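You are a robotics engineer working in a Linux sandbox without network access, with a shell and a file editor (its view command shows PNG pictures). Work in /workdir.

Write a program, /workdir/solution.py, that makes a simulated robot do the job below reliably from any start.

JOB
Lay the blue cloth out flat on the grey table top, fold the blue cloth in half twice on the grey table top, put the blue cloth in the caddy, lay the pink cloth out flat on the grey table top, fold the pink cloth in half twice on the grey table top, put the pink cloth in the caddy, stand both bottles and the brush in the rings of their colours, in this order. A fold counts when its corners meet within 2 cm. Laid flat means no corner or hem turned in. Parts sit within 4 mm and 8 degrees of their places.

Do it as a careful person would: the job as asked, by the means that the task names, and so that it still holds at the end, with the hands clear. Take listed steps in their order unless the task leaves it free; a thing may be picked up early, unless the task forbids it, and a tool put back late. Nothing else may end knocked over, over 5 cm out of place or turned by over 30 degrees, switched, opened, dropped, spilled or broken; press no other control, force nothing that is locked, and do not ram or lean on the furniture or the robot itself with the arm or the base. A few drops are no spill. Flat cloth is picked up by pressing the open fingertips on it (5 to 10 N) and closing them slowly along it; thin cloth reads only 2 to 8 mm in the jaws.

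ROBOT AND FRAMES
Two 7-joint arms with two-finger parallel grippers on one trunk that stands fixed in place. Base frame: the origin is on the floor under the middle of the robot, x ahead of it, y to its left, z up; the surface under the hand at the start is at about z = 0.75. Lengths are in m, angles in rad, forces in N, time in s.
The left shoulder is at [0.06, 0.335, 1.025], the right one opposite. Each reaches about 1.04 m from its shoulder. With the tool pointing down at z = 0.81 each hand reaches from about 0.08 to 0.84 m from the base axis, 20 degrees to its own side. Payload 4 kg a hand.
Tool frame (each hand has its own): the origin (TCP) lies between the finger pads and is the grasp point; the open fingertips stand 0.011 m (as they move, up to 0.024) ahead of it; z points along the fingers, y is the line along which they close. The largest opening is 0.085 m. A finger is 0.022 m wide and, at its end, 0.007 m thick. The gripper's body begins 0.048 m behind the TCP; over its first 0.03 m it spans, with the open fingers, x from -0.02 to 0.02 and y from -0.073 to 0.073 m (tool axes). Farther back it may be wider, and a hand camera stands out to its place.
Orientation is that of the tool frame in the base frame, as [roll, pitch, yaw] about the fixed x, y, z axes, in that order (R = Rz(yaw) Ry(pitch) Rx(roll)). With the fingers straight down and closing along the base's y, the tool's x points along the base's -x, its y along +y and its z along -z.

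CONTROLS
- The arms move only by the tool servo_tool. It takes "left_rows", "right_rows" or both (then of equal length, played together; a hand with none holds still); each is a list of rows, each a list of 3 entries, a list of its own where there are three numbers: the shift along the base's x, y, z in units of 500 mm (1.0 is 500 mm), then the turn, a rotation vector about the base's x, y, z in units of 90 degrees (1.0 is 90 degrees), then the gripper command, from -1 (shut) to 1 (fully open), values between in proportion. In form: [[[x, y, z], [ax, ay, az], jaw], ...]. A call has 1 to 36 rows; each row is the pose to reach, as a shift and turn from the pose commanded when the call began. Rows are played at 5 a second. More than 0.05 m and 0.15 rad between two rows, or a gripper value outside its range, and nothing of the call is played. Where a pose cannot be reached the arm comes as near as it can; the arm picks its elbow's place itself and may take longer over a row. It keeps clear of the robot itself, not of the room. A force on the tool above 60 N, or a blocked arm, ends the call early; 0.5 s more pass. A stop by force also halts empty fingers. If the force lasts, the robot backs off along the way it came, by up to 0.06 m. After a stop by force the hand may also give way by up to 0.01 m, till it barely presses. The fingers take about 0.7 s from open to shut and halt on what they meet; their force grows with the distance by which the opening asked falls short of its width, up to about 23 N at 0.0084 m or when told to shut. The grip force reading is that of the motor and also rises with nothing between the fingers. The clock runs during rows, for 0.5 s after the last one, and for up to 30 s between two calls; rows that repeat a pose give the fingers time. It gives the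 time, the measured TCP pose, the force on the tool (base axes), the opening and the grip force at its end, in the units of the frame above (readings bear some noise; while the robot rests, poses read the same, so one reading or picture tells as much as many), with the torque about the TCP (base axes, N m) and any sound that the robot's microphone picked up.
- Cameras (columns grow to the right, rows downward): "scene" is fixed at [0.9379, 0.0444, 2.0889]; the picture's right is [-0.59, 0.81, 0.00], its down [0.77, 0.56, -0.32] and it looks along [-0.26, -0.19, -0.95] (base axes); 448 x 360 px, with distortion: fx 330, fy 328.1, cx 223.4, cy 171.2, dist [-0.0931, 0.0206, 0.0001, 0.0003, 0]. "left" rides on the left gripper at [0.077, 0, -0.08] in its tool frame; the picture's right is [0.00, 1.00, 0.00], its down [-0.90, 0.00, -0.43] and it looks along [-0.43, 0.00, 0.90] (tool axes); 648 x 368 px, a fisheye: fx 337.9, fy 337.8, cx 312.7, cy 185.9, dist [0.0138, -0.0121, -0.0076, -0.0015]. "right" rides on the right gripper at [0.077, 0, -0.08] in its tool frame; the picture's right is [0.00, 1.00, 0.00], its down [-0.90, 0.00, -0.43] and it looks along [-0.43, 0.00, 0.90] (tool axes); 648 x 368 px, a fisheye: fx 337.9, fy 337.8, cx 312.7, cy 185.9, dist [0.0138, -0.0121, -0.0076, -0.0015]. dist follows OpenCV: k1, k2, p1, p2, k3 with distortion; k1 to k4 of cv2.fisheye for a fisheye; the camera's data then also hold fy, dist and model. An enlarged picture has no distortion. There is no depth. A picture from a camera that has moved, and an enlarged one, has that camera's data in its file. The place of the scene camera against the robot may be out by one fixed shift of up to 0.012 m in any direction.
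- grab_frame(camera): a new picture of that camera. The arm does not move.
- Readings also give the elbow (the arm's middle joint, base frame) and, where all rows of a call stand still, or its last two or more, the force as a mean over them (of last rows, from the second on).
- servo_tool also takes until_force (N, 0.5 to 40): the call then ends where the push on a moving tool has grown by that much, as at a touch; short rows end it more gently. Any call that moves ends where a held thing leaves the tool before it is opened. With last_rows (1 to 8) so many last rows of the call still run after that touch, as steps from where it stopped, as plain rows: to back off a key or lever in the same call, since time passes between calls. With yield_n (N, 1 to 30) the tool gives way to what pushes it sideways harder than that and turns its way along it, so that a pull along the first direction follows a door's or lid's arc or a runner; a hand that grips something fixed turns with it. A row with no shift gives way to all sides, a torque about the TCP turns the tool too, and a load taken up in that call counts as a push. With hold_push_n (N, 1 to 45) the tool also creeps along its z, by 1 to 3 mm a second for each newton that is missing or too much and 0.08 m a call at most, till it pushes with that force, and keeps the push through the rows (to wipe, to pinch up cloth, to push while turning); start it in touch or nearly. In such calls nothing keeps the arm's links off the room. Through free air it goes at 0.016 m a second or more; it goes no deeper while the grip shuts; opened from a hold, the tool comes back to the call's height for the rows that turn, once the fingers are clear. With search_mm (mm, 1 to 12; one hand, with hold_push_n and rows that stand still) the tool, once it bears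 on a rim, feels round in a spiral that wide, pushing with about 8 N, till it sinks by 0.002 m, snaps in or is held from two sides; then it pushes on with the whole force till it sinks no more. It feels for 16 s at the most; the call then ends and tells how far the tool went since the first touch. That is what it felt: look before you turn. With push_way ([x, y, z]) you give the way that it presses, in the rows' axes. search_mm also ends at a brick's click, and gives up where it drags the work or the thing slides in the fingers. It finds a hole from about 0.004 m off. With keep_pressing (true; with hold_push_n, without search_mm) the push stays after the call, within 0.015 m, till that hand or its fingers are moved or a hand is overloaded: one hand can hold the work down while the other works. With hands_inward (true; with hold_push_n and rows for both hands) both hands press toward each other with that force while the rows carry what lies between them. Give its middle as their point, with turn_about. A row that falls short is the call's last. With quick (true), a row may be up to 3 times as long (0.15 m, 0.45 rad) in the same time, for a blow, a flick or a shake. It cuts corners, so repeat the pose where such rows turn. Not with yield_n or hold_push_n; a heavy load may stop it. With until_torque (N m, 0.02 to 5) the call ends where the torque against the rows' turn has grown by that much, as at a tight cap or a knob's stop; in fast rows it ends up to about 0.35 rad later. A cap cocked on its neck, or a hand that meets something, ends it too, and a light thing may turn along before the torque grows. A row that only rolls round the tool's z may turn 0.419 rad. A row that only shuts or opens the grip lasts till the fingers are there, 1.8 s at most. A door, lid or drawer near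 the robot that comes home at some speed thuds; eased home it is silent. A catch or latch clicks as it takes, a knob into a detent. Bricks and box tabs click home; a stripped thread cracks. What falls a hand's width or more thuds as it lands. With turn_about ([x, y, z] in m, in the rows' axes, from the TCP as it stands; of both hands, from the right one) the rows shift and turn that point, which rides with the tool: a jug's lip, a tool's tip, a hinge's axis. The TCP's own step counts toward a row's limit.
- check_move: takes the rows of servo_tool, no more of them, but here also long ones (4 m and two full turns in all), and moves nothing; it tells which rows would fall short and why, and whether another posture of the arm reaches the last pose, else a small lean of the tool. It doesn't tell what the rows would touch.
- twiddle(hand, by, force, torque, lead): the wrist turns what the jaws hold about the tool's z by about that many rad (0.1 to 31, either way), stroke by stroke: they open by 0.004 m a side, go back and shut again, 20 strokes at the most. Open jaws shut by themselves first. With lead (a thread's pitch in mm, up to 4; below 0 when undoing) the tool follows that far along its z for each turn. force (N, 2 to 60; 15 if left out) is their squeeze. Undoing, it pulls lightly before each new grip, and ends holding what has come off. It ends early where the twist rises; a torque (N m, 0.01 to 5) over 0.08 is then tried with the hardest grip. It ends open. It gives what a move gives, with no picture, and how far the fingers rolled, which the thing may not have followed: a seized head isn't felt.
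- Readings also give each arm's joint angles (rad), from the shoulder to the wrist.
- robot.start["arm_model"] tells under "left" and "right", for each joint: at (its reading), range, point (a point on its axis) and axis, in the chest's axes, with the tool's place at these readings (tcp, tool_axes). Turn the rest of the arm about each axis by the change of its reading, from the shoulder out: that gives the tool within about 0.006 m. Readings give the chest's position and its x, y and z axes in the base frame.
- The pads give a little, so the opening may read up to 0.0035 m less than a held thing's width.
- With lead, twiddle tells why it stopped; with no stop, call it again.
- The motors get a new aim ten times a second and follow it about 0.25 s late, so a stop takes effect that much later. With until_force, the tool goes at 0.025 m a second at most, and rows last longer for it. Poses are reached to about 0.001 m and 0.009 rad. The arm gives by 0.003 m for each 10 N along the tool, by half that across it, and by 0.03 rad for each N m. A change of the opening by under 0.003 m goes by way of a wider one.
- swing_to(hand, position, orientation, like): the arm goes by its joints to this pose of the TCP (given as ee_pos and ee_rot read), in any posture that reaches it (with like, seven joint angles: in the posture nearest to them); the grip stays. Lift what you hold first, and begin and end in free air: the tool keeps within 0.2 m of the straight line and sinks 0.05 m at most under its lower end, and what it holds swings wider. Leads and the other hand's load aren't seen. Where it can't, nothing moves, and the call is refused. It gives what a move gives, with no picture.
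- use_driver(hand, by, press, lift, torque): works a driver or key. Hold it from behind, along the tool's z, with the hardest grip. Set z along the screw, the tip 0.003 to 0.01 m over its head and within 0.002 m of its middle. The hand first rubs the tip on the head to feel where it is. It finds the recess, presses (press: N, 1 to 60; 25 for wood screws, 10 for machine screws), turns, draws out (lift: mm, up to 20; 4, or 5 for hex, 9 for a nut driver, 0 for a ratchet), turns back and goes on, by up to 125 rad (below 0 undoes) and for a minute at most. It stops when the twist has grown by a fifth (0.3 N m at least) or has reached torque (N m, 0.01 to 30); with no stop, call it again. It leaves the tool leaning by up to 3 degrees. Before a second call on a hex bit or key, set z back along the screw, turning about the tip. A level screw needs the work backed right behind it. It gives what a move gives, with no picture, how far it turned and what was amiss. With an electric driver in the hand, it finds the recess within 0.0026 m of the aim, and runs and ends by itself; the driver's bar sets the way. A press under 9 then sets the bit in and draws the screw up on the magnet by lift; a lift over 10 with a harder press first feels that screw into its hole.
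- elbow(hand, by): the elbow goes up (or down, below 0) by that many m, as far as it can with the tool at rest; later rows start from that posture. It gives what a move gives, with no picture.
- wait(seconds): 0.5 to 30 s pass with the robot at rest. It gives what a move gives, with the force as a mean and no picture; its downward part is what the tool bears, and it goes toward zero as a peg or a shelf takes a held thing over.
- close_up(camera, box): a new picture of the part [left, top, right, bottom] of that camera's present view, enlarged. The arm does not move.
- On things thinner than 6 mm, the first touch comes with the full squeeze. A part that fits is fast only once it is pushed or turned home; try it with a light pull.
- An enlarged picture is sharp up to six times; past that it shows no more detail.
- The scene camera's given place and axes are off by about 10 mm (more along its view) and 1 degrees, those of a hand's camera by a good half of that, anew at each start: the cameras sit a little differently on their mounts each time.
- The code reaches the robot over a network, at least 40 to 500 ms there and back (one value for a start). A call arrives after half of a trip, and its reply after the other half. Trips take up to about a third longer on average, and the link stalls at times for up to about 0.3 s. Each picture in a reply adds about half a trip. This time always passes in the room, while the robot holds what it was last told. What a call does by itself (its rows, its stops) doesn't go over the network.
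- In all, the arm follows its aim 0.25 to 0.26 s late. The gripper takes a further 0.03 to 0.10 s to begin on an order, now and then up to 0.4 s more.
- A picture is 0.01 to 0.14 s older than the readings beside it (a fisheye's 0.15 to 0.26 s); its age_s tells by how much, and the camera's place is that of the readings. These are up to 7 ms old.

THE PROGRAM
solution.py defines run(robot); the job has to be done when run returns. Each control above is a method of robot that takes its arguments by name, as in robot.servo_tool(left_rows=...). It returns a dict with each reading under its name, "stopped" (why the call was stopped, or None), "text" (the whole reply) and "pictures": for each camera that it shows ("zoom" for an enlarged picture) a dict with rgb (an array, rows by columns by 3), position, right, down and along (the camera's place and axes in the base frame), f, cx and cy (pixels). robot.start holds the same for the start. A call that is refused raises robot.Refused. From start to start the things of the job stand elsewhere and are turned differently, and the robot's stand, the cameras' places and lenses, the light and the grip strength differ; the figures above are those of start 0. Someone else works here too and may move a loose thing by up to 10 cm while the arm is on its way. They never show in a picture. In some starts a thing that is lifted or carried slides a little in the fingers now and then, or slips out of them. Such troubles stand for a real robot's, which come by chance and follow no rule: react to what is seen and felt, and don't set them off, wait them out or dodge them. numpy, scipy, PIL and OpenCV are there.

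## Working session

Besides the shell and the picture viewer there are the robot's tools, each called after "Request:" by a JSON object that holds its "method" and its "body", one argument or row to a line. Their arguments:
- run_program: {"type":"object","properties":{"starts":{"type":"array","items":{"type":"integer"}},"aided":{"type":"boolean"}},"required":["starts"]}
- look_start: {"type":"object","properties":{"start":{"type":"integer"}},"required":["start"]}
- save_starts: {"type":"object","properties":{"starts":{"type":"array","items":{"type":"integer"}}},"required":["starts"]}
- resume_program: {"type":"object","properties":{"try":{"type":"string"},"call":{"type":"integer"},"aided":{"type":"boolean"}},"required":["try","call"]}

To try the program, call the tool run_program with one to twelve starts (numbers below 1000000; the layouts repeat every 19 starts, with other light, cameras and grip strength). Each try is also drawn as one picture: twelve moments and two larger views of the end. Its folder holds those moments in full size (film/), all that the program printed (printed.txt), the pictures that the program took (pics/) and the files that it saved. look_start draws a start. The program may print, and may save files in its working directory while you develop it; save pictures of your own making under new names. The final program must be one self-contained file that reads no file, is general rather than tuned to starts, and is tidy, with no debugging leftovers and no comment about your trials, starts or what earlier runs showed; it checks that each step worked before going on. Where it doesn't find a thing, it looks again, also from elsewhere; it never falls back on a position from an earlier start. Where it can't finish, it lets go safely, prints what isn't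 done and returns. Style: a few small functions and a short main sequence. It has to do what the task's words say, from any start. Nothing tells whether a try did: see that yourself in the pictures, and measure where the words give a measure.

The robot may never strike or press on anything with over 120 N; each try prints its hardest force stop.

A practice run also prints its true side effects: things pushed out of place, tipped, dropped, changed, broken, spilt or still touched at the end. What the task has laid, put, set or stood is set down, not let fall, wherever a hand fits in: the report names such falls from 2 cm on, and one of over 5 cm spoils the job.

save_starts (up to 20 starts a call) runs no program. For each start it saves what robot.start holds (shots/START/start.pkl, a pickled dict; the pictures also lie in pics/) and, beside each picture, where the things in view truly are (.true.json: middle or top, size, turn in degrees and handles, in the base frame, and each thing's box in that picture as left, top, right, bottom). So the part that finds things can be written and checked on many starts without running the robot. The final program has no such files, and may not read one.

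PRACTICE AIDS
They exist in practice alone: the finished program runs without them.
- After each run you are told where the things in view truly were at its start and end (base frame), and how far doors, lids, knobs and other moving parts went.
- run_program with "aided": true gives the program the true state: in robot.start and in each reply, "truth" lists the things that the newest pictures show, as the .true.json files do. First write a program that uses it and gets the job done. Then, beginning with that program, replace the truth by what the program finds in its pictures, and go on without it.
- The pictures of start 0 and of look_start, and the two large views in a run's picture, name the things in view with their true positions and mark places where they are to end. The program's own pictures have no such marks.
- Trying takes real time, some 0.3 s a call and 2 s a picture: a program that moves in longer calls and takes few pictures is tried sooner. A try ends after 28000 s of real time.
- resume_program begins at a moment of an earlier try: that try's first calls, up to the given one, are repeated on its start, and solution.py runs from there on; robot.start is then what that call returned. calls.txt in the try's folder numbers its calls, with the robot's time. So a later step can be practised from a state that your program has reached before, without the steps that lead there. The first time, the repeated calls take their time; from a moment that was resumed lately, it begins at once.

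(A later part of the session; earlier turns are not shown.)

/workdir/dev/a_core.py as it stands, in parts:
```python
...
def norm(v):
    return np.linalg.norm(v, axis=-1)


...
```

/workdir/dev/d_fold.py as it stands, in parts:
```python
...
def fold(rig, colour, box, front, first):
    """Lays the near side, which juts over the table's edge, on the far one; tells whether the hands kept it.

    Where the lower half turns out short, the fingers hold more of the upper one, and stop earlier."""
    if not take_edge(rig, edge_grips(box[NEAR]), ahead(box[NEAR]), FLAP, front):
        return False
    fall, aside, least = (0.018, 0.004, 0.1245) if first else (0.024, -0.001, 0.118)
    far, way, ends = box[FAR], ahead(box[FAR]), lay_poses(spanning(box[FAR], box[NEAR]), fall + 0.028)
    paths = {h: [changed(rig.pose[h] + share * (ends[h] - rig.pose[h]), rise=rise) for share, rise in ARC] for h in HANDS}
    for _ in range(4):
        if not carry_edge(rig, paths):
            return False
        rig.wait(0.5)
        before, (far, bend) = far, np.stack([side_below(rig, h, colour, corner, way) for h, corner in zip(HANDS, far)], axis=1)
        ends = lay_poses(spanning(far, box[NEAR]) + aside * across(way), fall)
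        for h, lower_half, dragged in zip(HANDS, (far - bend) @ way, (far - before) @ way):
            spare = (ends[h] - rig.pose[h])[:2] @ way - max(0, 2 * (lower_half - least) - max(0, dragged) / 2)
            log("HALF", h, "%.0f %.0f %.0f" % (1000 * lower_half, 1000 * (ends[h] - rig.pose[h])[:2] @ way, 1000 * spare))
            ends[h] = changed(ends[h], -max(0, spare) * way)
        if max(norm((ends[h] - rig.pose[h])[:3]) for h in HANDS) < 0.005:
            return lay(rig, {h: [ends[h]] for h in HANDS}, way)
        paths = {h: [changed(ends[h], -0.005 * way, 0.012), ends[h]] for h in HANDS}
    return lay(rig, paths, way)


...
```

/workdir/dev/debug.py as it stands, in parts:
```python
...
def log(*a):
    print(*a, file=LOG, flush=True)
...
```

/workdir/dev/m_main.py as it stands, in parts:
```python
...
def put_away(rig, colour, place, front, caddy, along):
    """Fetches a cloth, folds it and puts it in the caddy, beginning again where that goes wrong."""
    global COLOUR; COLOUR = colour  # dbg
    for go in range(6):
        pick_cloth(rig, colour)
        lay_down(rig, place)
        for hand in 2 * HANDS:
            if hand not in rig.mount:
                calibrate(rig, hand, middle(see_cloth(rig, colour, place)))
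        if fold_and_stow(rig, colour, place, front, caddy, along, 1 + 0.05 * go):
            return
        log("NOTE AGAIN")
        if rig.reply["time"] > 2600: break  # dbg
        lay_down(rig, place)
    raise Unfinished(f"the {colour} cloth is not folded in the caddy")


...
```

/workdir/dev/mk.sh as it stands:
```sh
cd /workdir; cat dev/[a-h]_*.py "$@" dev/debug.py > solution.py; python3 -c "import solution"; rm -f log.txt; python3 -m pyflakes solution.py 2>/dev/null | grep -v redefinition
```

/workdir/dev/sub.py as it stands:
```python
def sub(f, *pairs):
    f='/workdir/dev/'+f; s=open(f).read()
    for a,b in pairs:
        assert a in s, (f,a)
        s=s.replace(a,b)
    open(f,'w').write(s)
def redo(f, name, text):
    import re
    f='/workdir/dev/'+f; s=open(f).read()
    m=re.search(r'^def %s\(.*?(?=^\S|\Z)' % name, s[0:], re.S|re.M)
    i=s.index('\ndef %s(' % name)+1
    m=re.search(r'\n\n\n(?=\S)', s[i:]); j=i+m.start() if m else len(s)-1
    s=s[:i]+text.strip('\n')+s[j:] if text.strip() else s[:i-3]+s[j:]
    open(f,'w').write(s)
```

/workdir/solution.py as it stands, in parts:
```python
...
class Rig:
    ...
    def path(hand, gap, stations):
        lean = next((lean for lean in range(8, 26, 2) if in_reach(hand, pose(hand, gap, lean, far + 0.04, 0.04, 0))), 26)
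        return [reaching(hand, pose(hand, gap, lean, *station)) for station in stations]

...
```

```bash
cd /workdir && cat > dev/st3.py <<'E'
import sys,re,glob,numpy as np
P=r'\[\[[^\[\]]*\], \[[^\[\]]*\], \[[^\[\]]*\], \[[^\[\]]*\]\]'
R=[]
for n in sys.argv[1:]:
  for d in sorted(glob.glob(f'/workdir/runs/{n}*')):
    v='0'
    for l in open(d+'/log.txt'):
        w=l.split()
        if 'NOTE variant' in l: v=w[2]
        if l.startswith('WIDTHS'): wd=l[7:].strip()
        if l.startswith('NOTE jut'): jut=w[2:4]
        if len(w)>8 and w[3]=='gather' and float(w[11])>0: tilt=w[9]
        if l.startswith('SEEN'):
            m=re.findall(P,l); c=np.array(eval(m[-1]))*1000 if m else None; before=globals().get('f'); f=re.search(r'\[\[.*?\], \d+\]',l)[0].replace(' ',''); name=n+':'+d.split('start')[-1]+':'+w[1][1:]
        if l.startswith('NOTE p3') and c is not None:
            R.append((round(np.linalg.norm(c[:,None]-c[None],axis=2).max()),name,'v'+v,before,'j'+','.join(jut),'t'+tilt,wd,f,*w[2:]))
for r in sorted(R): print(*r)
E
python3 dev/st3.py 093 094; python3 dev/lay.py 093 | paste - - | sed 's/l\[[^]]*\]/l/; s/r\[[^]]*\]/r/; s/  */ /g'
```

```text
5 093:58:091 v0 [[135,134,142,138],[2,1,7,8],6] j9,10 t28 [0.0021] [[136,134,136,137],[5,2,1,4],4] 0.4 0.3 0.1
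6 094:80:077 v0 [[134,133,136,135],[2,1,3,4],2] j8,7 t24 [0.002] [[135,134,136,137],[3,3,2,4],2] 0.4 0.2 0.1
7 093:58:053 v0 [[136,134,135,133],[2,2,1,5],5] j9,9 t28 [0.0021] [[133,135,136,134],[5,2,2,1],5] 0.1 0.2 0.1
7 094:79:041 v0 [[133,135,134,134],[2,1,4,4],3] j7,8 t28 [0.0019] [[133,132,136,133],[2,2,2,4],3] 0.4 0.2 0.1
8 093:60:044 v3 [[135,132,136,132],[2,1,2,5],4] j7,11 t28 [0.0025] [[132,132,135,135],[1,2,2,2],2] 0.2 0.2 0.1
8 093:64:071 v3 [[134,134,137,135],[2,1,4,5],4] j11,12 t28 [0.002] [[134,133,137,137],[3,1,1,5],3] 0.5 0.2 0.3
8 093:65:080 v0 [[134,132,142,138],[3,2,3,6],4] j10,9 t28 [0.0024] [[131,132,136,138],[4,4,1,3],4] 0.3 0.2 0.1
8 093:68:094 v0 [[135,137,139,137],[2,1,6,5],4] j7,7 t28 [0.0023] [[136,134,137,138],[3,2,2,3],3] 0.3 0.3 0.1
8 094:83:125 v0 [[137,136,134,134],[1,2,4,4],2] j9,10 t14 [0.0025] [[134,134,136,137],[4,2,2,4],4] 0.4 0.3 0.1
8 094:92:062 v0 [[133,135,133,135],[2,2,3,3],2] j9,9 t28 [0.0023] [[135,132,135,136],[4,2,2,2],2] 0.2 0.2 0.1
9 093:57:042 v0 [[135,132,132,134],[2,1,3,3],2] j6,9 t28 [0.0024] [[133,134,134,134],[3,2,2,2],2] 0.2 0.2 0.1
9 093:57:082 v0 [[136,136,134,133],[2,4,3,7],7] j8,11 t28 [0.0028] [[128,135,140,135],[9,1,3,3],8] 0.3 0.2 0.2
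9 093:65:048 v0 [[135,134,133,133],[1,1,3,4],4] j9,9 t28 [0.0025] [[133,133,136,134],[2,2,3,4],2] 0.4 0.2 0.1
9 093:68:059 v0 [[134,138,135,134],[1,2,4,4],4] j9,11 t28 [0.0019] [[134,134,138,136],[5,1,1,2],5] 0.2 0.3 0.1
9 093:71:046 v1 [[135,135,136,133],[2,3,4,5],4] j8,10 t28 [0.0022] [[134,133,136,134],[2,3,1,4],2] 0.4 0.2 0.1
9 094:84:154 v0 [[135,133,134,134],[3,1,2,1],2] j8,6 t24 [0.0024] [[131,135,138,136],[2,3,1,3],2] 0.3 0.2 0.1
9 094:85:048 v0 [[133,135,138,133],[1,2,3,5],4] j9,8 t28 [0.0023] [[132,134,136,135],[1,2,1,4],2] 0.4 0.2 0.1
9 094:87:054 v0 [[133,138,139,131],[2,5,5,5],4] j10,9 t23 [0.0028] [[133,133,135,135],[4,2,2,3],3] 0.3 0.2 0.1
10 093:71:076 v1 [[135,132,135,134],[2,1,5,2],3] j10,13 t28 [0.0026] [[134,135,133,135],[2,2,2,3],2] 0.3 0.2 0.1
10 093:73:041 v0 [[133,142,130,125],[6,3,7,1],5] j8,12 t28 [0.0021] [[123,135,139,131],[0,6,3,3],5] 0.3 0.4 0.1
10 094:78:054 v0 [[135,135,138,131],[1,1,8,1],5] j9,10 t14 [0.002] [[129,134,135,134],[1,1,1,4],3] 0.4 0.3 0.1
10 094:79:073 v0 [[135,135,133,134],[2,1,2,2],2] j5,11 t28 [0.0022] [[135,135,137,137],[4,2,1,3],3] 0.3 0.2 0.1
11 094:77:091 v0 [[135,136,133,136],[2,2,1,2],2] j8,8 t23 [0.002] [[134,133,136,136],[4,3,1,2],4] 0.2 0.2 0.1
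11 094:82:060 v0 [[132,133,134,133],[2,1,5,3],3] j8,6 t28 [0.0022] [[131,134,134,133],[2,2,2,2],2] 0.3 0.2 0.1
12 093:66:102 v2 [[132,135,136,134],[2,1,5,3],3] j10,13 t28 [0.0089] [[133,133,137,133],[3,2,2,3],3] 0.3 0.2 0.1
12 094:77:124 v0 [[134,133,136,135],[3,2,2,1],2] j9,8 t23 [0.0019] [[136,134,138,136],[1,4,3,3],2] 0.3 0.2 0.1
14 094:92:092 v0 [[135,135,136,135],[2,1,4,5],4] j6,10 t28 [0.0024] [[134,138,137,131],[2,3,1,4],3] 0.5 0.2 0.3
15 093:73:069 v0 [[134,135,138,134],[4,2,7,1],5] j8,12 t28 [0.0022] [[129,134,137,134],[2,1,4,2],4] 0.2 0.9 0.3
15 094:76:052 v0 [[131,137,136,134],[2,5,4,4],3] j10,8 t28 [0.0026] [[124,131,133,132],[1,1,5,2],6] 0.3 0.2 0.2
16 094:76:129 v0 [[130,133,143,134],[3,0,5,6],5] j8,7 t28 [0.002] [[135,133,133,137],[5,3,1,4],4] 0.5 0.2 0.1
16 094:80:044 v0 [[132,133,136,135],[3,1,3,5],3] j10,10 t23 [0.0024] [[128,128,136,134],[3,2,2,4],4] 0.4 0.2 0.1
17 093:59:081 v3 [[136,133,133,137],[2,1,2,2],2] j14,17 t27 [0.0024] [[133,139,135,147],[3,4,3,8],6] 0.8 0.2 0.9
17 094:78:130 v0 [[134,139,138,136],[2,3,4,5],4] j11,12 t14 [0.0023] [[134,134,140,135],[1,3,1,4],3] 0.4 0.3 0.1
18 094:82:087 v0 [[132,136,139,135],[3,2,6,4],4] j7,14 t28 [0.0029] [[134,134,138,139],[6,4,2,5],6] 0.6 0.3 0.1
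19 093:66:136 v2 [[134,137,139,138],[2,1,6,5],4] j9,14 t28 [0.0026] [[132,135,139,153],[4,2,3,6],5] 0.6 5.5 1.3
20 093:63:060 v2 [[133,135,132,133],[1,1,4,2],3] j8,8 t28 [0.0031] [[128,130,136,133],[1,2,2,4],6] 0.4 0.2 0.1
20 094:85:080 v0 [[133,136,140,136],[3,2,4,5],5] j9,10 t28 [0.0025] [[134,134,138,138],[3,2,2,4],3] 0.5 0.2 0.3
21 093:59:048 v3 [[136,129,131,131],[2,1,3,3],3] j12,11 t28 [0.0031] [[125,134,135,141],[1,4,2,9],8] 0.9 0.2 1.1
21 094:84:121 v0 [[134,139,135,132],[2,1,4,6],4] j8,10 t23 [0.0023] [[132,136,139,127],[1,3,1,2],3] 0.2 0.3 0.2
21 094:87:088 v0 [[135,140,141,138],[2,6,7,12],10] j9,8 t23 [0.0029] [[139,134,140,136],[3,2,2,5],4] 0.6 0.4 0.2
23 093:66:043 v2 [[135,136,133,134],[2,1,5,2],4] j10,12 t28 [0.0028] [[130,130,142,150],[2,2,3,16],13] 1.5 4.5 1.0
23 094:83:044 v0 [[136,138,135,132],[1,4,3,4],4] j6,8 t14 [0.0029] [[129,133,137,135],[1,3,3,3],3] 0.3 1.0 0.2
24 093:64:042 v3 [[136,133,131,134],[2,1,2,1],2] j12,15 t28 [0.0024] [[129,136,138,151],[1,5,2,14],13] 1.4 8.2 1.3
24 094:81:070 v0 [[133,134,137,134],[3,1,2,8],7] j8,11 t23 [0.0025] [[133,133,137,134],[2,3,2,4],4] 0.4 0.3 0.2
25 094:81:095 v0 [[133,134,140,135],[2,1,5,5],4] j8,13 t23 [0.0076] [[131,132,140,142],[6,1,2,10],7] 1.1 0.3 0.5
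26 093:60:101 v3 [[136,140,139,133],[5,4,7,3],5] j8,14 t28 [0.0024] [[132,133,137,134],[4,3,5,2],4] 0.2 4.8 0.6
26 093:62:085 v2 [[134,135,134,133],[1,1,6,3],4] j13,11 t28 [0.003] [[126,137,140,141],[2,3,4,11],9] 1.1 0.2 1.4
28 093:63:107 v2 [[144,139,137,139],[2,9,3,6],7] j11,10 t28 [0.0022] [[134,150,139,144],[3,4,8,3],7] 0.3 2.6 0.3
34 093:62:042 v2 [[134,133,133,140],[2,0,2,4],4] j7,12 t28 [0.0026] [[132,133,144,149],[1,2,3,19],17] 1.8 7.4 1.2
74 094:84:072 v0 [[132,139,133,131],[3,1,7,1],5] j7,11 t23 [0.0019] [[145,170,142,154],[19,1,36,2],28] 0.2 1.7 0.2
57:030 v0 l-8,3,7 r-1,-5,1 	 F2 3,-7,0 2,0,0 -2,2,5 w [0.0024] -> stowed 2,-4,1 1,0,2 -3,2,6 k042
57:068 v0 l-7,10,6 r3,-4,14 	 F2 8,-7,0 7,2,0 6,-13,3 w [0.0028] -> stowed 6,-7,0 5,0,0 0,-6,4 k082
58:037 v0 l-5,6,0 r7,-7,0 	 F2 5,-6,1 8,3,3 8,-6,3 w [0.0021] -> stowed 3,-2,1 6,2,4 3,-1,5 k053
58:079 v0 l-7,1,12 r-5,-7,-2 	 F2 4,-5,0 -1,0,0 -6,5,1 w [0.0021] -> stowed 5,-2,0 4,-1,1 1,0,2 k091
59:036 v3 l-12,0,4 r-1,-8,4 	 F2 2,-14,1 -2,-1,1 -3,1,7 w [0.0031] -> stowed 6,-20,0 2,-11,1 2,-10,7 k048
59:067 v3 l-15,3,3 r1,-9,0 	 F2 6,-3,0 7,-1,1 7,-2,2 w [0.0024] -> stowed 5,-5,5 11,-12,-6 11,-12,-5 k081
60:032 v3 l-9,2,2 r3,-5,4 	 F2 3,-4,0 2,4,2 2,4,5 w [0.0025] -> stowed 4,-3,0 4,-1,3 3,0,7 k044
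60:089 v3 l-9,7,-1 r14,-4,15 	 F2 8,-10,0 2,5,0 2,-13,6 w [0.0024] -> stowed 7,-5,-1 9,-2,2 8,-24,4 k101
62:030 v2 l-4,-2,1 r-4,-1,2 	 F2 1,-5,0 12,4,0 9,9,1 w [0.0026] -> stowed 11,-18,0 28,-15,0 31,-14,0 k042
62:073 v2 l-3,2,-11 r4,-3,2 	 F2 8,-18,-2 4,-3,0 0,0,1 w [0.003] -> stowed 10,-22,-9 8,-11,-7 3,-10,-4 k085
63:048 v2 r-1,-1,4 	 F2 -2,0,-2 12,0,-2 8,1,1 w [0.0031] -> stowed -3,-2,-2 13,0,-2 13,-13,0 k060
63:090 v2 l18,-1,0 r11,-10,1 	 F2 19,-3,0 19,-6,1 1,1,4 w [0.0022] -> stowed 9,20,0 9,18,3 5,-7,4 k107
64:030 v3 l-17,2,15 r1,0,0 	 F2 1,-6,1 6,-1,2 2,-1,3 w [0.0024] -> stowed 3,-18,1 13,-20,0 10,-19,3 k042
64:059 v3 l-13,-16,21 r-8,-2,4 	 F2 1,-3,0 2,2,1 -4,5,6 w [0.002] -> stowed 0,-2,1 3,0,2 -3,4,6 k071
65:034 v0 l-3,-3,4 r0,-7,2 	 F2 6,-5,-1 7,0,-1 0,3,6 w [0.0025] -> stowed 5,-4,-1 4,-1,0 2,0,7 k048
65:068 v0 l2,1,8 r2,-2,2 	 F2 0,3,1 -4,12,0 -8,9,2 w [0.0024] -> stowed 2,-2,2 1,2,3 -5,2,4 k080
66:031 v2 r-2,0,0 	 F2 2,-5,1 8,-5,2 4,-4,3 w [0.0028] -> stowed 0,-1,0 14,-18,2 8,-17,3 k043
66:090 v2 l-7,2,10 r-4,3,2 	 F2 3,-9,3 2,4,2 -6,7,6 w [0.0089] -> stowed 4,-8,2 5,-3,5 -5,-2,7 k102
66:124 v2 l-1,4,1 r-2,-8,1 	 F2 3,-2,0 6,-8,2 3,-4,3 w [0.0026] -> stowed 4,-1,1 8,-17,0 7,-15,0 k136
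68:045 v0 l-17,-7,5 r-1,0,0 	 F2 3,-6,0 2,2,2 -4,4,2 w [0.0019] -> stowed 2,-4,2 2,2,4 -4,3,4 k059
68:082 v0 l-3,4,1 r-15,-9,6 	 F2 6,-2,0 5,-1,1 0,5,5 w [0.0023] -> stowed 5,-1,1 4,0,2 -1,2,5 k094
71:034 v1 l-6,6,0 r1,-11,7 	 F2 5,-6,0 0,5,0 -5,5,2 w [0.0022] -> stowed 6,-4,0 3,-2,0 -1,2,2 k046
71:064 v1 l-3,0,1 r1,-7,1 	 F2 0,-3,0 -6,3,5 -7,4,6 w [0.0026] -> stowed 2,-2,0 -3,-2,8 -3,-1,9 k076
73:029 v0 l-2,4,0 r-4,-2,5 	 F2 2,-2,0 7,-9,0 -7,-3,6 w [0.0021] -> stowed 4,-4,1 7,-4,2 2,-5,8 k041
73:057 v0 l-15,-2,9 r7,-5,4 	 F2 5,-7,4 1,7,0 -2,1,4 w [0.0022] -> stowed 4,-4,4 5,-1,5 0,-14,5 k069
[[ 0.2 0.4 0.1]	 [ 2.3 -4.6 0.5]
 [ 3.4 -7. 0. ]] [[3.2 6.4 1.9]	 [4.6 8.3 2.7]
 [5.1 6.8 2.2]]	
```

```bash
cd /workdir && python3 - <<'E'
import sys; sys.path.insert(0,'dev')
from sub import *
sub('d_fold.py',("(0.018, 0.004, 0.1245) if first else (0.024, -0.001, 0.118)","(0.015, 0.002, 0.1245) if first else (0.023, 0.0, 0.118)"))
E
cat > dev/z.py <<'E'
def stand_part(rig, part, caddy): return caddy


E
sh dev/mk.sh dev/z.py dev/m_main.py; sed -i 's/> 2600: break/> 1300: break/' solution.py; grep -n "1300" solution.py
```

```text
1256:        if rig.reply["time"] > 1300: break  # dbg
```

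Request:
{"method": "run_program", "body": {
  "starts": [95,97,99,100,101,102,103,105,107,109,110,113],
  "aided": true
}}

```text
start 95: the program ran to its end; ended at 1037 s after 420 calls; force stops 0; side effects: none; picture: runs/095_start95/film.png
truly, at the start (base frame, m): blue cloth middle [0.459, 0.261, 0.766], its own corners [[0.471, 0.272, 0.751], [0.48, 0.178, 0.751], [0.438, 0.265, 0.786], [0.472, 0.394, 0.752]], 31% lying open; grey table top top [0.75, -0.1, 0.75], turned 90.0 degrees; caddy top [0.572, -0.365, 0.754], turned -90.0 degrees; pink cloth middle [0.72, 0.174, 0.767], its own corners [[0.639, 0.203, 0.751], [0.68, 0.129, 0.751], [0.838, 0.17, 0.752], [0.807, 0.206, 0.754]], 22% lying open; spray bottle middle [0.379, -0.553, 0.81], turned 123.0 degrees; polish bottle middle [0.618, -0.582, 0.795], turned -88.0 degrees; dusting brush middle [0.44, -0.643, 0.798], turned -67.0 degrees; panel caddy middle [0.572, -0.388, 0.77], turned -90.0 degrees
truly, at the end (base frame, m): blue cloth middle [0.65, -0.353, 0.757], its own corners [[0.586, -0.288, 0.757], [0.592, -0.287, 0.758], [0.587, -0.291, 0.755], [0.585, -0.292, 0.755]], 27% lying open; grey table top top [0.75, -0.1, 0.75], turned 90.0 degrees; caddy top [0.572, -0.366, 0.754], turned -90.0 degrees; pink cloth middle [0.492, -0.356, 0.757], its own corners [[0.426, -0.295, 0.76], [0.427, -0.297, 0.758], [0.428, -0.295, 0.755], [0.435, -0.294, 0.763]], 26% lying open; spray bottle middle [0.379, -0.553, 0.81], turned 123.0 degrees; polish bottle middle [0.618, -0.582, 0.795], turned -88.0 degrees; dusting brush middle [0.44, -0.643, 0.798], turned -67.0 degrees; panel caddy middle [0.572, -0.389, 0.77], turned -90.0 degrees

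start 97: the program ran to its end; ended at 1608 s after 705 calls; force stops 0; side effects: none; picture: runs/095_start97/film.png
truly, at the start (base frame, m): blue cloth middle [0.361, 0.48, 0.768], its own corners [[0.378, 0.494, 0.751], [0.392, 0.423, 0.761], [0.373, 0.483, 0.801], [0.404, 0.559, 0.751]], 27% lying open; grey table top top [0.65, 0.1, 0.75], turned 90.0 degrees; caddy top [0.472, -0.165, 0.754], turned -90.0 degrees; pink cloth middle [0.599, 0.326, 0.767], its own corners [[0.555, 0.405, 0.751], [0.559, 0.308, 0.751], [0.698, 0.228, 0.751], [0.672, 0.368, 0.757]], 28% lying open; spray bottle middle [0.287, -0.34, 0.81], turned -95.0 degrees; polish bottle middle [0.52, -0.365, 0.795], turned 34.0 degrees; dusting brush middle [0.481, -0.429, 0.798], turned 127.0 degrees; panel caddy middle [0.472, -0.188, 0.77], turned -90.0 degrees
truly, at the end (base frame, m): blue cloth middle [0.553, -0.153, 0.758], its own corners [[0.486, -0.09, 0.756], [0.491, -0.093, 0.756], [0.49, -0.092, 0.755], [0.49, -0.094, 0.758]], 26% lying open; grey table top top [0.65, 0.1, 0.75], turned 90.0 degrees; caddy top [0.472, -0.165, 0.754], turned -90.0 degrees; pink cloth middle [0.389, -0.154, 0.757], its own corners [[0.324, -0.092, 0.76], [0.328, -0.09, 0.755], [0.328, -0.09, 0.764], [0.323, -0.093, 0.764]], 26% lying open; spray bottle middle [0.287, -0.34, 0.81], turned -95.0 degrees; polish bottle middle [0.52, -0.365, 0.795], turned 34.0 degrees; dusting brush middle [0.481, -0.429, 0.798], turned 127.0 degrees; panel caddy middle [0.472, -0.189, 0.77], turned -90.0 degrees

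start 99: the program ran to its end; ended at 854 s after 409 calls; force stops 0; side effects: none; picture: runs/095_start99/film.png
truly, at the start (base frame, m): blue cloth middle [0.381, 0.326, 0.77], its own corners [[0.36, 0.314, 0.751], [0.368, 0.228, 0.776], [0.49, 0.365, 0.751], [0.383, 0.41, 0.751]], 30% lying open; grey table top top [0.7, -0.05, 0.75], turned 90.0 degrees; caddy top [0.522, -0.315, 0.754], turned -90.0 degrees; pink cloth middle [0.638, 0.262, 0.768], its own corners [[0.572, 0.316, 0.751], [0.592, 0.23, 0.751], [0.755, 0.203, 0.751], [0.731, 0.292, 0.765]], 25% lying open; spray bottle middle [0.426, -0.55, 0.81], turned -2.0 degrees; polish bottle middle [0.511, -0.525, 0.795], turned -135.0 degrees; dusting brush middle [0.631, -0.524, 0.798], turned -136.0 degrees; panel caddy middle [0.522, -0.338, 0.77], turned -90.0 degrees
truly, at the end (base frame, m): blue cloth middle [0.6, -0.304, 0.757], its own corners [[0.534, -0.24, 0.756], [0.537, -0.245, 0.755], [0.538, -0.241, 0.755], [0.54, -0.24, 0.758]], 26% lying open; grey table top top [0.7, -0.05, 0.75], turned 90.0 degrees; caddy top [0.522, -0.316, 0.754], turned -90.0 degrees; pink cloth middle [0.44, -0.306, 0.757], its own corners [[0.378, -0.245, 0.756], [0.378, -0.243, 0.759], [0.372, -0.245, 0.759], [0.377, -0.247, 0.757]], 26% lying open; spray bottle middle [0.426, -0.55, 0.81], turned -2.0 degrees; polish bottle middle [0.511, -0.525, 0.795], turned -135.0 degrees; dusting brush middle [0.631, -0.524, 0.798], turned -136.0 degrees; panel caddy middle [0.522, -0.339, 0.77], turned -90.0 degrees

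start 100: the program ran to its end; ended at 1316 s after 629 calls; force stops 0; side effects: none; picture: runs/095_start100/film.png
truly, at the start (base frame, m): blue cloth middle [0.425, 0.339, 0.772], its own corners [[0.422, 0.344, 0.751], [0.38, 0.24, 0.751], [0.364, 0.307, 0.775], [0.488, 0.397, 0.751]], 26% lying open; grey table top top [0.7, 0.05, 0.75], turned 90.0 degrees; caddy top [0.522, -0.215, 0.754], turned -90.0 degrees; pink cloth middle [0.648, 0.31, 0.765], its own corners [[0.597, 0.371, 0.751], [0.613, 0.289, 0.751], [0.729, 0.199, 0.751], [0.736, 0.334, 0.757]], 29% lying open; spray bottle middle [0.369, -0.431, 0.81], turned 168.0 degrees; polish bottle middle [0.559, -0.424, 0.795], turned 92.0 degrees; dusting brush middle [0.443, -0.436, 0.798], turned -8.0 degrees; panel caddy middle [0.522, -0.238, 0.77], turned -90.0 degrees
truly, at the end (base frame, m): blue cloth middle [0.601, -0.21, 0.758], its own corners [[0.532, -0.147, 0.755], [0.544, -0.149, 0.757], [0.54, -0.148, 0.757], [0.537, -0.145, 0.757]], 26% lying open; grey table top top [0.7, 0.05, 0.75], turned 90.0 degrees; caddy top [0.521, -0.22, 0.754], turned -90.0 degrees; pink cloth middle [0.438, -0.211, 0.757], its own corners [[0.374, -0.149, 0.755], [0.376, -0.146, 0.755], [0.377, -0.146, 0.763], [0.374, -0.148, 0.762]], 26% lying open; spray bottle middle [0.369, -0.431, 0.81], turned 168.0 degrees; polish bottle middle [0.559, -0.424, 0.795], turned 92.0 degrees; dusting brush middle [0.443, -0.436, 0.798], turned -8.0 degrees; panel caddy middle [0.522, -0.243, 0.77], turned -90.0 degrees

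start 101: the program ran to its end; ended at 956 s after 432 calls; force stops 0; side effects: none; picture: runs/095_start101/film.png
truly, at the start (base frame, m): blue cloth middle [0.502, 0.325, 0.768], its own corners [[0.487, 0.328, 0.75], [0.522, 0.232, 0.751], [0.475, 0.324, 0.786], [0.547, 0.396, 0.751]], 26% lying open; grey table top top [0.8, 0.0, 0.75], turned 90.0 degrees; caddy top [0.622, -0.265, 0.754], turned -90.0 degrees; pink cloth middle [0.726, 0.273, 0.767], its own corners [[0.648, 0.304, 0.751], [0.676, 0.23, 0.751], [0.846, 0.251, 0.751], [0.802, 0.329, 0.754]], 27% lying open; spray bottle middle [0.45, -0.465, 0.81], turned -89.0 degrees; polish bottle middle [0.63, -0.496, 0.795], turned 54.0 degrees; dusting brush middle [0.521, -0.492, 0.798], turned -50.0 degrees; panel caddy middle [0.622, -0.288, 0.77], turned -90.0 degrees
truly, at the end (base frame, m): blue cloth middle [0.703, -0.262, 0.757], its own corners [[0.646, -0.194, 0.755], [0.643, -0.195, 0.756], [0.641, -0.194, 0.758], [0.65, -0.199, 0.76]], 26% lying open; grey table top top [0.8, 0.0, 0.75], turned 90.0 degrees; caddy top [0.622, -0.267, 0.754], turned -90.0 degrees; pink cloth middle [0.54, -0.262, 0.758], its own corners [[0.48, -0.195, 0.757], [0.473, -0.216, 0.755], [0.476, -0.196, 0.756], [0.483, -0.193, 0.758]], 27% lying open; spray bottle middle [0.45, -0.465, 0.81], turned -89.0 degrees; polish bottle middle [0.63, -0.496, 0.795], turned 54.0 degrees; dusting brush middle [0.521, -0.492, 0.798], turned -50.0 degrees; panel caddy middle [0.622, -0.29, 0.77], turned -90.0 degrees

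start 102: the program ran to its end; ended at 1639 s after 763 calls; force stops 0; side effects: none; picture: runs/095_start102/film.png
truly, at the start (base frame, m): blue cloth middle [0.349, 0.467, 0.768], its own corners [[0.352, 0.482, 0.751], [0.349, 0.39, 0.751], [0.322, 0.464, 0.79], [0.407, 0.59, 0.751]], 30% lying open; grey table top top [0.65, 0.1, 0.75], turned 90.0 degrees; caddy top [0.472, -0.165, 0.754], turned -90.0 degrees; pink cloth middle [0.603, 0.379, 0.769], its own corners [[0.514, 0.423, 0.751], [0.571, 0.344, 0.751], [0.729, 0.384, 0.751], [0.641, 0.408, 0.769]], 20% lying open; spray bottle middle [0.37, -0.355, 0.81], turned -87.0 degrees; polish bottle middle [0.556, -0.435, 0.795], turned -174.0 degrees; dusting brush middle [0.598, -0.361, 0.798], turned 16.0 degrees; panel caddy middle [0.472, -0.188, 0.77], turned -90.0 degrees
truly, at the end (base frame, m): blue cloth middle [0.553, -0.152, 0.757], its own corners [[0.49, -0.09, 0.755], [0.487, -0.092, 0.755], [0.487, -0.088, 0.756], [0.494, -0.088, 0.758]], 26% lying open; grey table top top [0.65, 0.1, 0.75], turned 90.0 degrees; caddy top [0.472, -0.165, 0.754], turned -90.0 degrees; pink cloth middle [0.396, -0.151, 0.758], its own corners [[0.33, -0.087, 0.761], [0.329, -0.088, 0.755], [0.336, -0.088, 0.755], [0.343, -0.087, 0.755]], 26% lying open; spray bottle middle [0.37, -0.355, 0.81], turned -87.0 degrees; polish bottle middle [0.556, -0.435, 0.795], turned -174.0 degrees; dusting brush middle [0.598, -0.361, 0.798], turned 16.0 degrees; panel caddy middle [0.472, -0.188, 0.77], turned -90.0 degrees

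start 103: the program ran to its end; ended at 691 s after 350 calls; force stops 0; side effects: none; picture: runs/095_start103/film.png
truly, at the start (base frame, m): blue cloth middle [0.363, 0.306, 0.767], its own corners [[0.393, 0.299, 0.751], [0.368, 0.232, 0.751], [0.343, 0.324, 0.782], [0.433, 0.421, 0.751]], 29% lying open; grey table top top [0.7, 0.0, 0.75], turned 90.0 degrees; caddy top [0.522, -0.265, 0.754], turned -90.0 degrees; pink cloth middle [0.664, 0.291, 0.766], its own corners [[0.612, 0.369, 0.751], [0.613, 0.274, 0.751], [0.762, 0.219, 0.751], [0.749, 0.304, 0.755]], 25% lying open; spray bottle middle [0.482, -0.472, 0.81], turned -4.0 degrees; polish bottle middle [0.414, -0.526, 0.795], turned -159.0 degrees; dusting brush middle [0.355, -0.466, 0.798], turned -165.0 degrees; panel caddy middle [0.522, -0.288, 0.77], turned -90.0 degrees
truly, at the end (base frame, m): blue cloth middle [0.6, -0.258, 0.757], its own corners [[0.536, -0.195, 0.755], [0.537, -0.195, 0.757], [0.532, -0.196, 0.756], [0.535, -0.197, 0.755]], 27% lying open; grey table top top [0.7, 0.0, 0.75], turned 90.0 degrees; caddy top [0.522, -0.265, 0.754], turned -90.0 degrees; pink cloth middle [0.44, -0.256, 0.757], its own corners [[0.374, -0.197, 0.761], [0.374, -0.197, 0.76], [0.375, -0.195, 0.755], [0.381, -0.197, 0.761]], 25% lying open; spray bottle middle [0.482, -0.472, 0.81], turned -4.0 degrees; polish bottle middle [0.414, -0.526, 0.795], turned -159.0 degrees; dusting brush middle [0.355, -0.466, 0.798], turned -165.0 degrees; panel caddy middle [0.522, -0.289, 0.77], turned -90.0 degrees

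start 105: the program ran to its end; ended at 822 s after 368 calls; force stops 0; side effects: none; picture: runs/095_start105/film.png
truly, at the start (base frame, m): blue cloth middle [0.421, 0.249, 0.771], its own corners [[0.388, 0.251, 0.75], [0.389, 0.17, 0.751], [0.369, 0.258, 0.787], [0.525, 0.293, 0.751]], 26% lying open; grey table top top [0.7, -0.05, 0.75], turned 90.0 degrees; caddy top [0.522, -0.315, 0.754], turned -90.0 degrees; pink cloth middle [0.688, 0.214, 0.768], its own corners [[0.594, 0.247, 0.751], [0.645, 0.178, 0.751], [0.816, 0.204, 0.751], [0.783, 0.207, 0.782]], 21% lying open; spray bottle middle [0.414, -0.586, 0.81], turned 80.0 degrees; polish bottle middle [0.367, -0.511, 0.795], turned -161.0 degrees; dusting brush middle [0.51, -0.548, 0.798], turned -35.0 degrees; panel caddy middle [0.522, -0.338, 0.77], turned -90.0 degrees
truly, at the end (base frame, m): blue cloth middle [0.6, -0.305, 0.758], its own corners [[0.538, -0.246, 0.755], [0.535, -0.243, 0.755], [0.537, -0.241, 0.759], [0.542, -0.24, 0.755]], 25% lying open; grey table top top [0.7, -0.05, 0.75], turned 90.0 degrees; caddy top [0.522, -0.315, 0.754], turned -90.0 degrees; pink cloth middle [0.445, -0.305, 0.757], its own corners [[0.387, -0.241, 0.759], [0.383, -0.238, 0.756], [0.382, -0.242, 0.756], [0.383, -0.244, 0.758]], 26% lying open; spray bottle middle [0.414, -0.586, 0.81], turned 80.0 degrees; polish bottle middle [0.367, -0.511, 0.795], turned -161.0 degrees; dusting brush middle [0.51, -0.548, 0.798], turned -35.0 degrees; panel caddy middle [0.522, -0.339, 0.77], turned -90.0 degrees

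start 107: the program ran to its end; ended at 789 s after 354 calls; force stops 0; side effects: none; picture: runs/095_start107/film.png
truly, at the start (base frame, m): blue cloth middle [0.494, 0.225, 0.766], its own corners [[0.466, 0.212, 0.751], [0.455, 0.112, 0.751], [0.448, 0.202, 0.794], [0.558, 0.312, 0.751]], 32% lying open; grey table top top [0.75, -0.05, 0.75], turned 90.0 degrees; caddy top [0.572, -0.315, 0.754], turned -90.0 degrees; pink cloth middle [0.708, 0.279, 0.768], its own corners [[0.647, 0.353, 0.751], [0.68, 0.269, 0.751], [0.81, 0.208, 0.751], [0.798, 0.308, 0.764]], 24% lying open; spray bottle middle [0.559, -0.604, 0.81], turned 22.0 degrees; polish bottle middle [0.469, -0.5, 0.795], turned -107.0 degrees; dusting brush middle [0.648, -0.564, 0.798], turned -93.0 degrees; panel caddy middle [0.572, -0.338, 0.77], turned -90.0 degrees
truly, at the end (base frame, m): blue cloth middle [0.649, -0.304, 0.757], its own corners [[0.583, -0.242, 0.759], [0.587, -0.239, 0.76], [0.585, -0.241, 0.755], [0.589, -0.243, 0.756]], 26% lying open; grey table top top [0.75, -0.05, 0.75], turned 90.0 degrees; caddy top [0.572, -0.315, 0.754], turned -90.0 degrees; pink cloth middle [0.492, -0.308, 0.757], its own corners [[0.427, -0.246, 0.755], [0.43, -0.244, 0.758], [0.425, -0.245, 0.757], [0.429, -0.246, 0.756]], 26% lying open; spray bottle middle [0.559, -0.604, 0.81], turned 22.0 degrees; polish bottle middle [0.469, -0.5, 0.795], turned -107.0 degrees; dusting brush middle [0.648, -0.564, 0.798], turned -93.0 degrees; panel caddy middle [0.572, -0.338, 0.77], turned -90.0 degrees

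start 109: the program ran to its end; ended at 887 s after 403 calls; force stops 0; side effects: none; picture: runs/095_start109/film.png
truly, at the start (base frame, m): blue cloth middle [0.448, 0.39, 0.767], its own corners [[0.468, 0.42, 0.75], [0.461, 0.337, 0.761], [0.494, 0.38, 0.771], [0.503, 0.508, 0.751]], 30% lying open; grey table top top [0.75, 0.05, 0.75], turned 90.0 degrees; caddy top [0.572, -0.215, 0.754], turned -90.0 degrees; pink cloth middle [0.718, 0.288, 0.767], its own corners [[0.654, 0.357, 0.751], [0.69, 0.27, 0.751], [0.824, 0.218, 0.751], [0.81, 0.322, 0.754]], 24% lying open; spray bottle middle [0.409, -0.465, 0.81], turned 55.0 degrees; polish bottle middle [0.475, -0.488, 0.795], turned -49.0 degrees; dusting brush middle [0.534, -0.412, 0.798], turned 164.0 degrees; panel caddy middle [0.572, -0.238, 0.77], turned -90.0 degrees
truly, at the end (base frame, m): blue cloth middle [0.644, -0.208, 0.757], its own corners [[0.582, -0.149, 0.762], [0.579, -0.149, 0.756], [0.578, -0.147, 0.755], [0.581, -0.145, 0.755]], 27% lying open; grey table top top [0.75, 0.05, 0.75], turned 90.0 degrees; caddy top [0.572, -0.219, 0.754], turned -90.0 degrees; pink cloth middle [0.488, -0.21, 0.757], its own corners [[0.425, -0.149, 0.755], [0.424, -0.149, 0.76], [0.431, -0.144, 0.759], [0.427, -0.147, 0.755]], 26% lying open; spray bottle middle [0.409, -0.465, 0.81], turned 55.0 degrees; polish bottle middle [0.475, -0.488, 0.795], turned -49.0 degrees; dusting brush middle [0.534, -0.412, 0.798], turned 164.0 degrees; panel caddy middle [0.572, -0.242, 0.77], turned -90.0 degrees

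start 110: the program ran to its end; ended at 945 s after 472 calls; force stops 0; side effects: none; picture: runs/095_start110/film.png
truly, at the start (base frame, m): blue cloth middle [0.473, 0.431, 0.766], its own corners [[0.477, 0.447, 0.751], [0.496, 0.372, 0.75], [0.45, 0.409, 0.789], [0.533, 0.511, 0.751]], 30% lying open; grey table top top [0.75, 0.05, 0.75], turned 90.0 degrees; caddy top [0.572, -0.215, 0.754], turned -90.0 degrees; pink cloth middle [0.691, 0.318, 0.768], its own corners [[0.622, 0.387, 0.751], [0.639, 0.299, 0.751], [0.805, 0.264, 0.751], [0.788, 0.32, 0.754]], 22% lying open; spray bottle middle [0.649, -0.476, 0.81], turned 154.0 degrees; polish bottle middle [0.476, -0.478, 0.795], turned -168.0 degrees; dusting brush middle [0.59, -0.4, 0.798], turned -4.0 degrees; panel caddy middle [0.572, -0.238, 0.77], turned -90.0 degrees
truly, at the end (base frame, m): blue cloth middle [0.582, 0.036, 0.753], its own corners [[0.639, -0.027, 0.751], [0.651, -0.019, 0.751], [0.648, -0.031, 0.752], [0.645, -0.015, 0.757]], 26% lying open; grey table top top [0.75, 0.05, 0.75], turned 90.0 degrees; caddy top [0.572, -0.217, 0.754], turned -90.0 degrees; pink cloth middle [0.553, 0.071, 0.762], its own corners [[0.422, 0.159, 0.753], [0.481, -0.059, 0.759], [0.555, -0.031, 0.758], [0.583, 0.189, 0.763]], 51% lying open; spray bottle middle [0.649, -0.476, 0.81], turned 154.0 degrees; polish bottle middle [0.476, -0.478, 0.795], turned -168.0 degrees; dusting brush middle [0.59, -0.4, 0.798], turned -4.0 degrees; panel caddy middle [0.572, -0.241, 0.77], turned -90.0 degrees
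Stopped: the blue cloth is not to be seen. Not done: blue cloth, pink cloth, polish bottle, spray bottle, brush.

start 113: the program ran to its end; ended at 819 s after 413 calls; force stops 0; side effects: none; picture: runs/095_start113/film.png
truly, at the start (base frame, m): blue cloth middle [0.449, 0.422, 0.766], its own corners [[0.446, 0.447, 0.751], [0.417, 0.35, 0.751], [0.459, 0.426, 0.779], [0.548, 0.517, 0.751]], 34% lying open; grey table top top [0.75, 0.05, 0.75], turned 90.0 degrees; caddy top [0.572, -0.215, 0.754], turned -90.0 degrees; pink cloth middle [0.681, 0.322, 0.762], its own corners [[0.615, 0.357, 0.751], [0.664, 0.296, 0.751], [0.8, 0.267, 0.751], [0.695, 0.267, 0.751]], 24% lying open; spray bottle middle [0.431, -0.434, 0.81], turned -39.0 degrees; polish bottle middle [0.537, -0.47, 0.795], turned -15.0 degrees; dusting brush middle [0.655, -0.414, 0.798], turned -16.0 degrees; panel caddy middle [0.572, -0.238, 0.77], turned -90.0 degrees
truly, at the end (base frame, m): blue cloth middle [0.656, -0.207, 0.757], its own corners [[0.599, -0.145, 0.755], [0.588, -0.144, 0.755], [0.588, -0.141, 0.756], [0.6, -0.143, 0.755]], 27% lying open; grey table top top [0.75, 0.05, 0.75], turned 90.0 degrees; caddy top [0.572, -0.216, 0.754], turned -90.0 degrees; pink cloth middle [0.49, -0.204, 0.757], its own corners [[0.433, -0.14, 0.756], [0.424, -0.145, 0.755], [0.423, -0.141, 0.755], [0.43, -0.141, 0.758]], 25% lying open; spray bottle middle [0.431, -0.434, 0.81], turned -39.0 degrees; polish bottle middle [0.537, -0.47, 0.795], turned -15.0 degrees; dusting brush middle [0.655, -0.414, 0.798], turned -16.0 degrees; panel caddy middle [0.572, -0.239, 0.77], turned -90.0 degrees
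```

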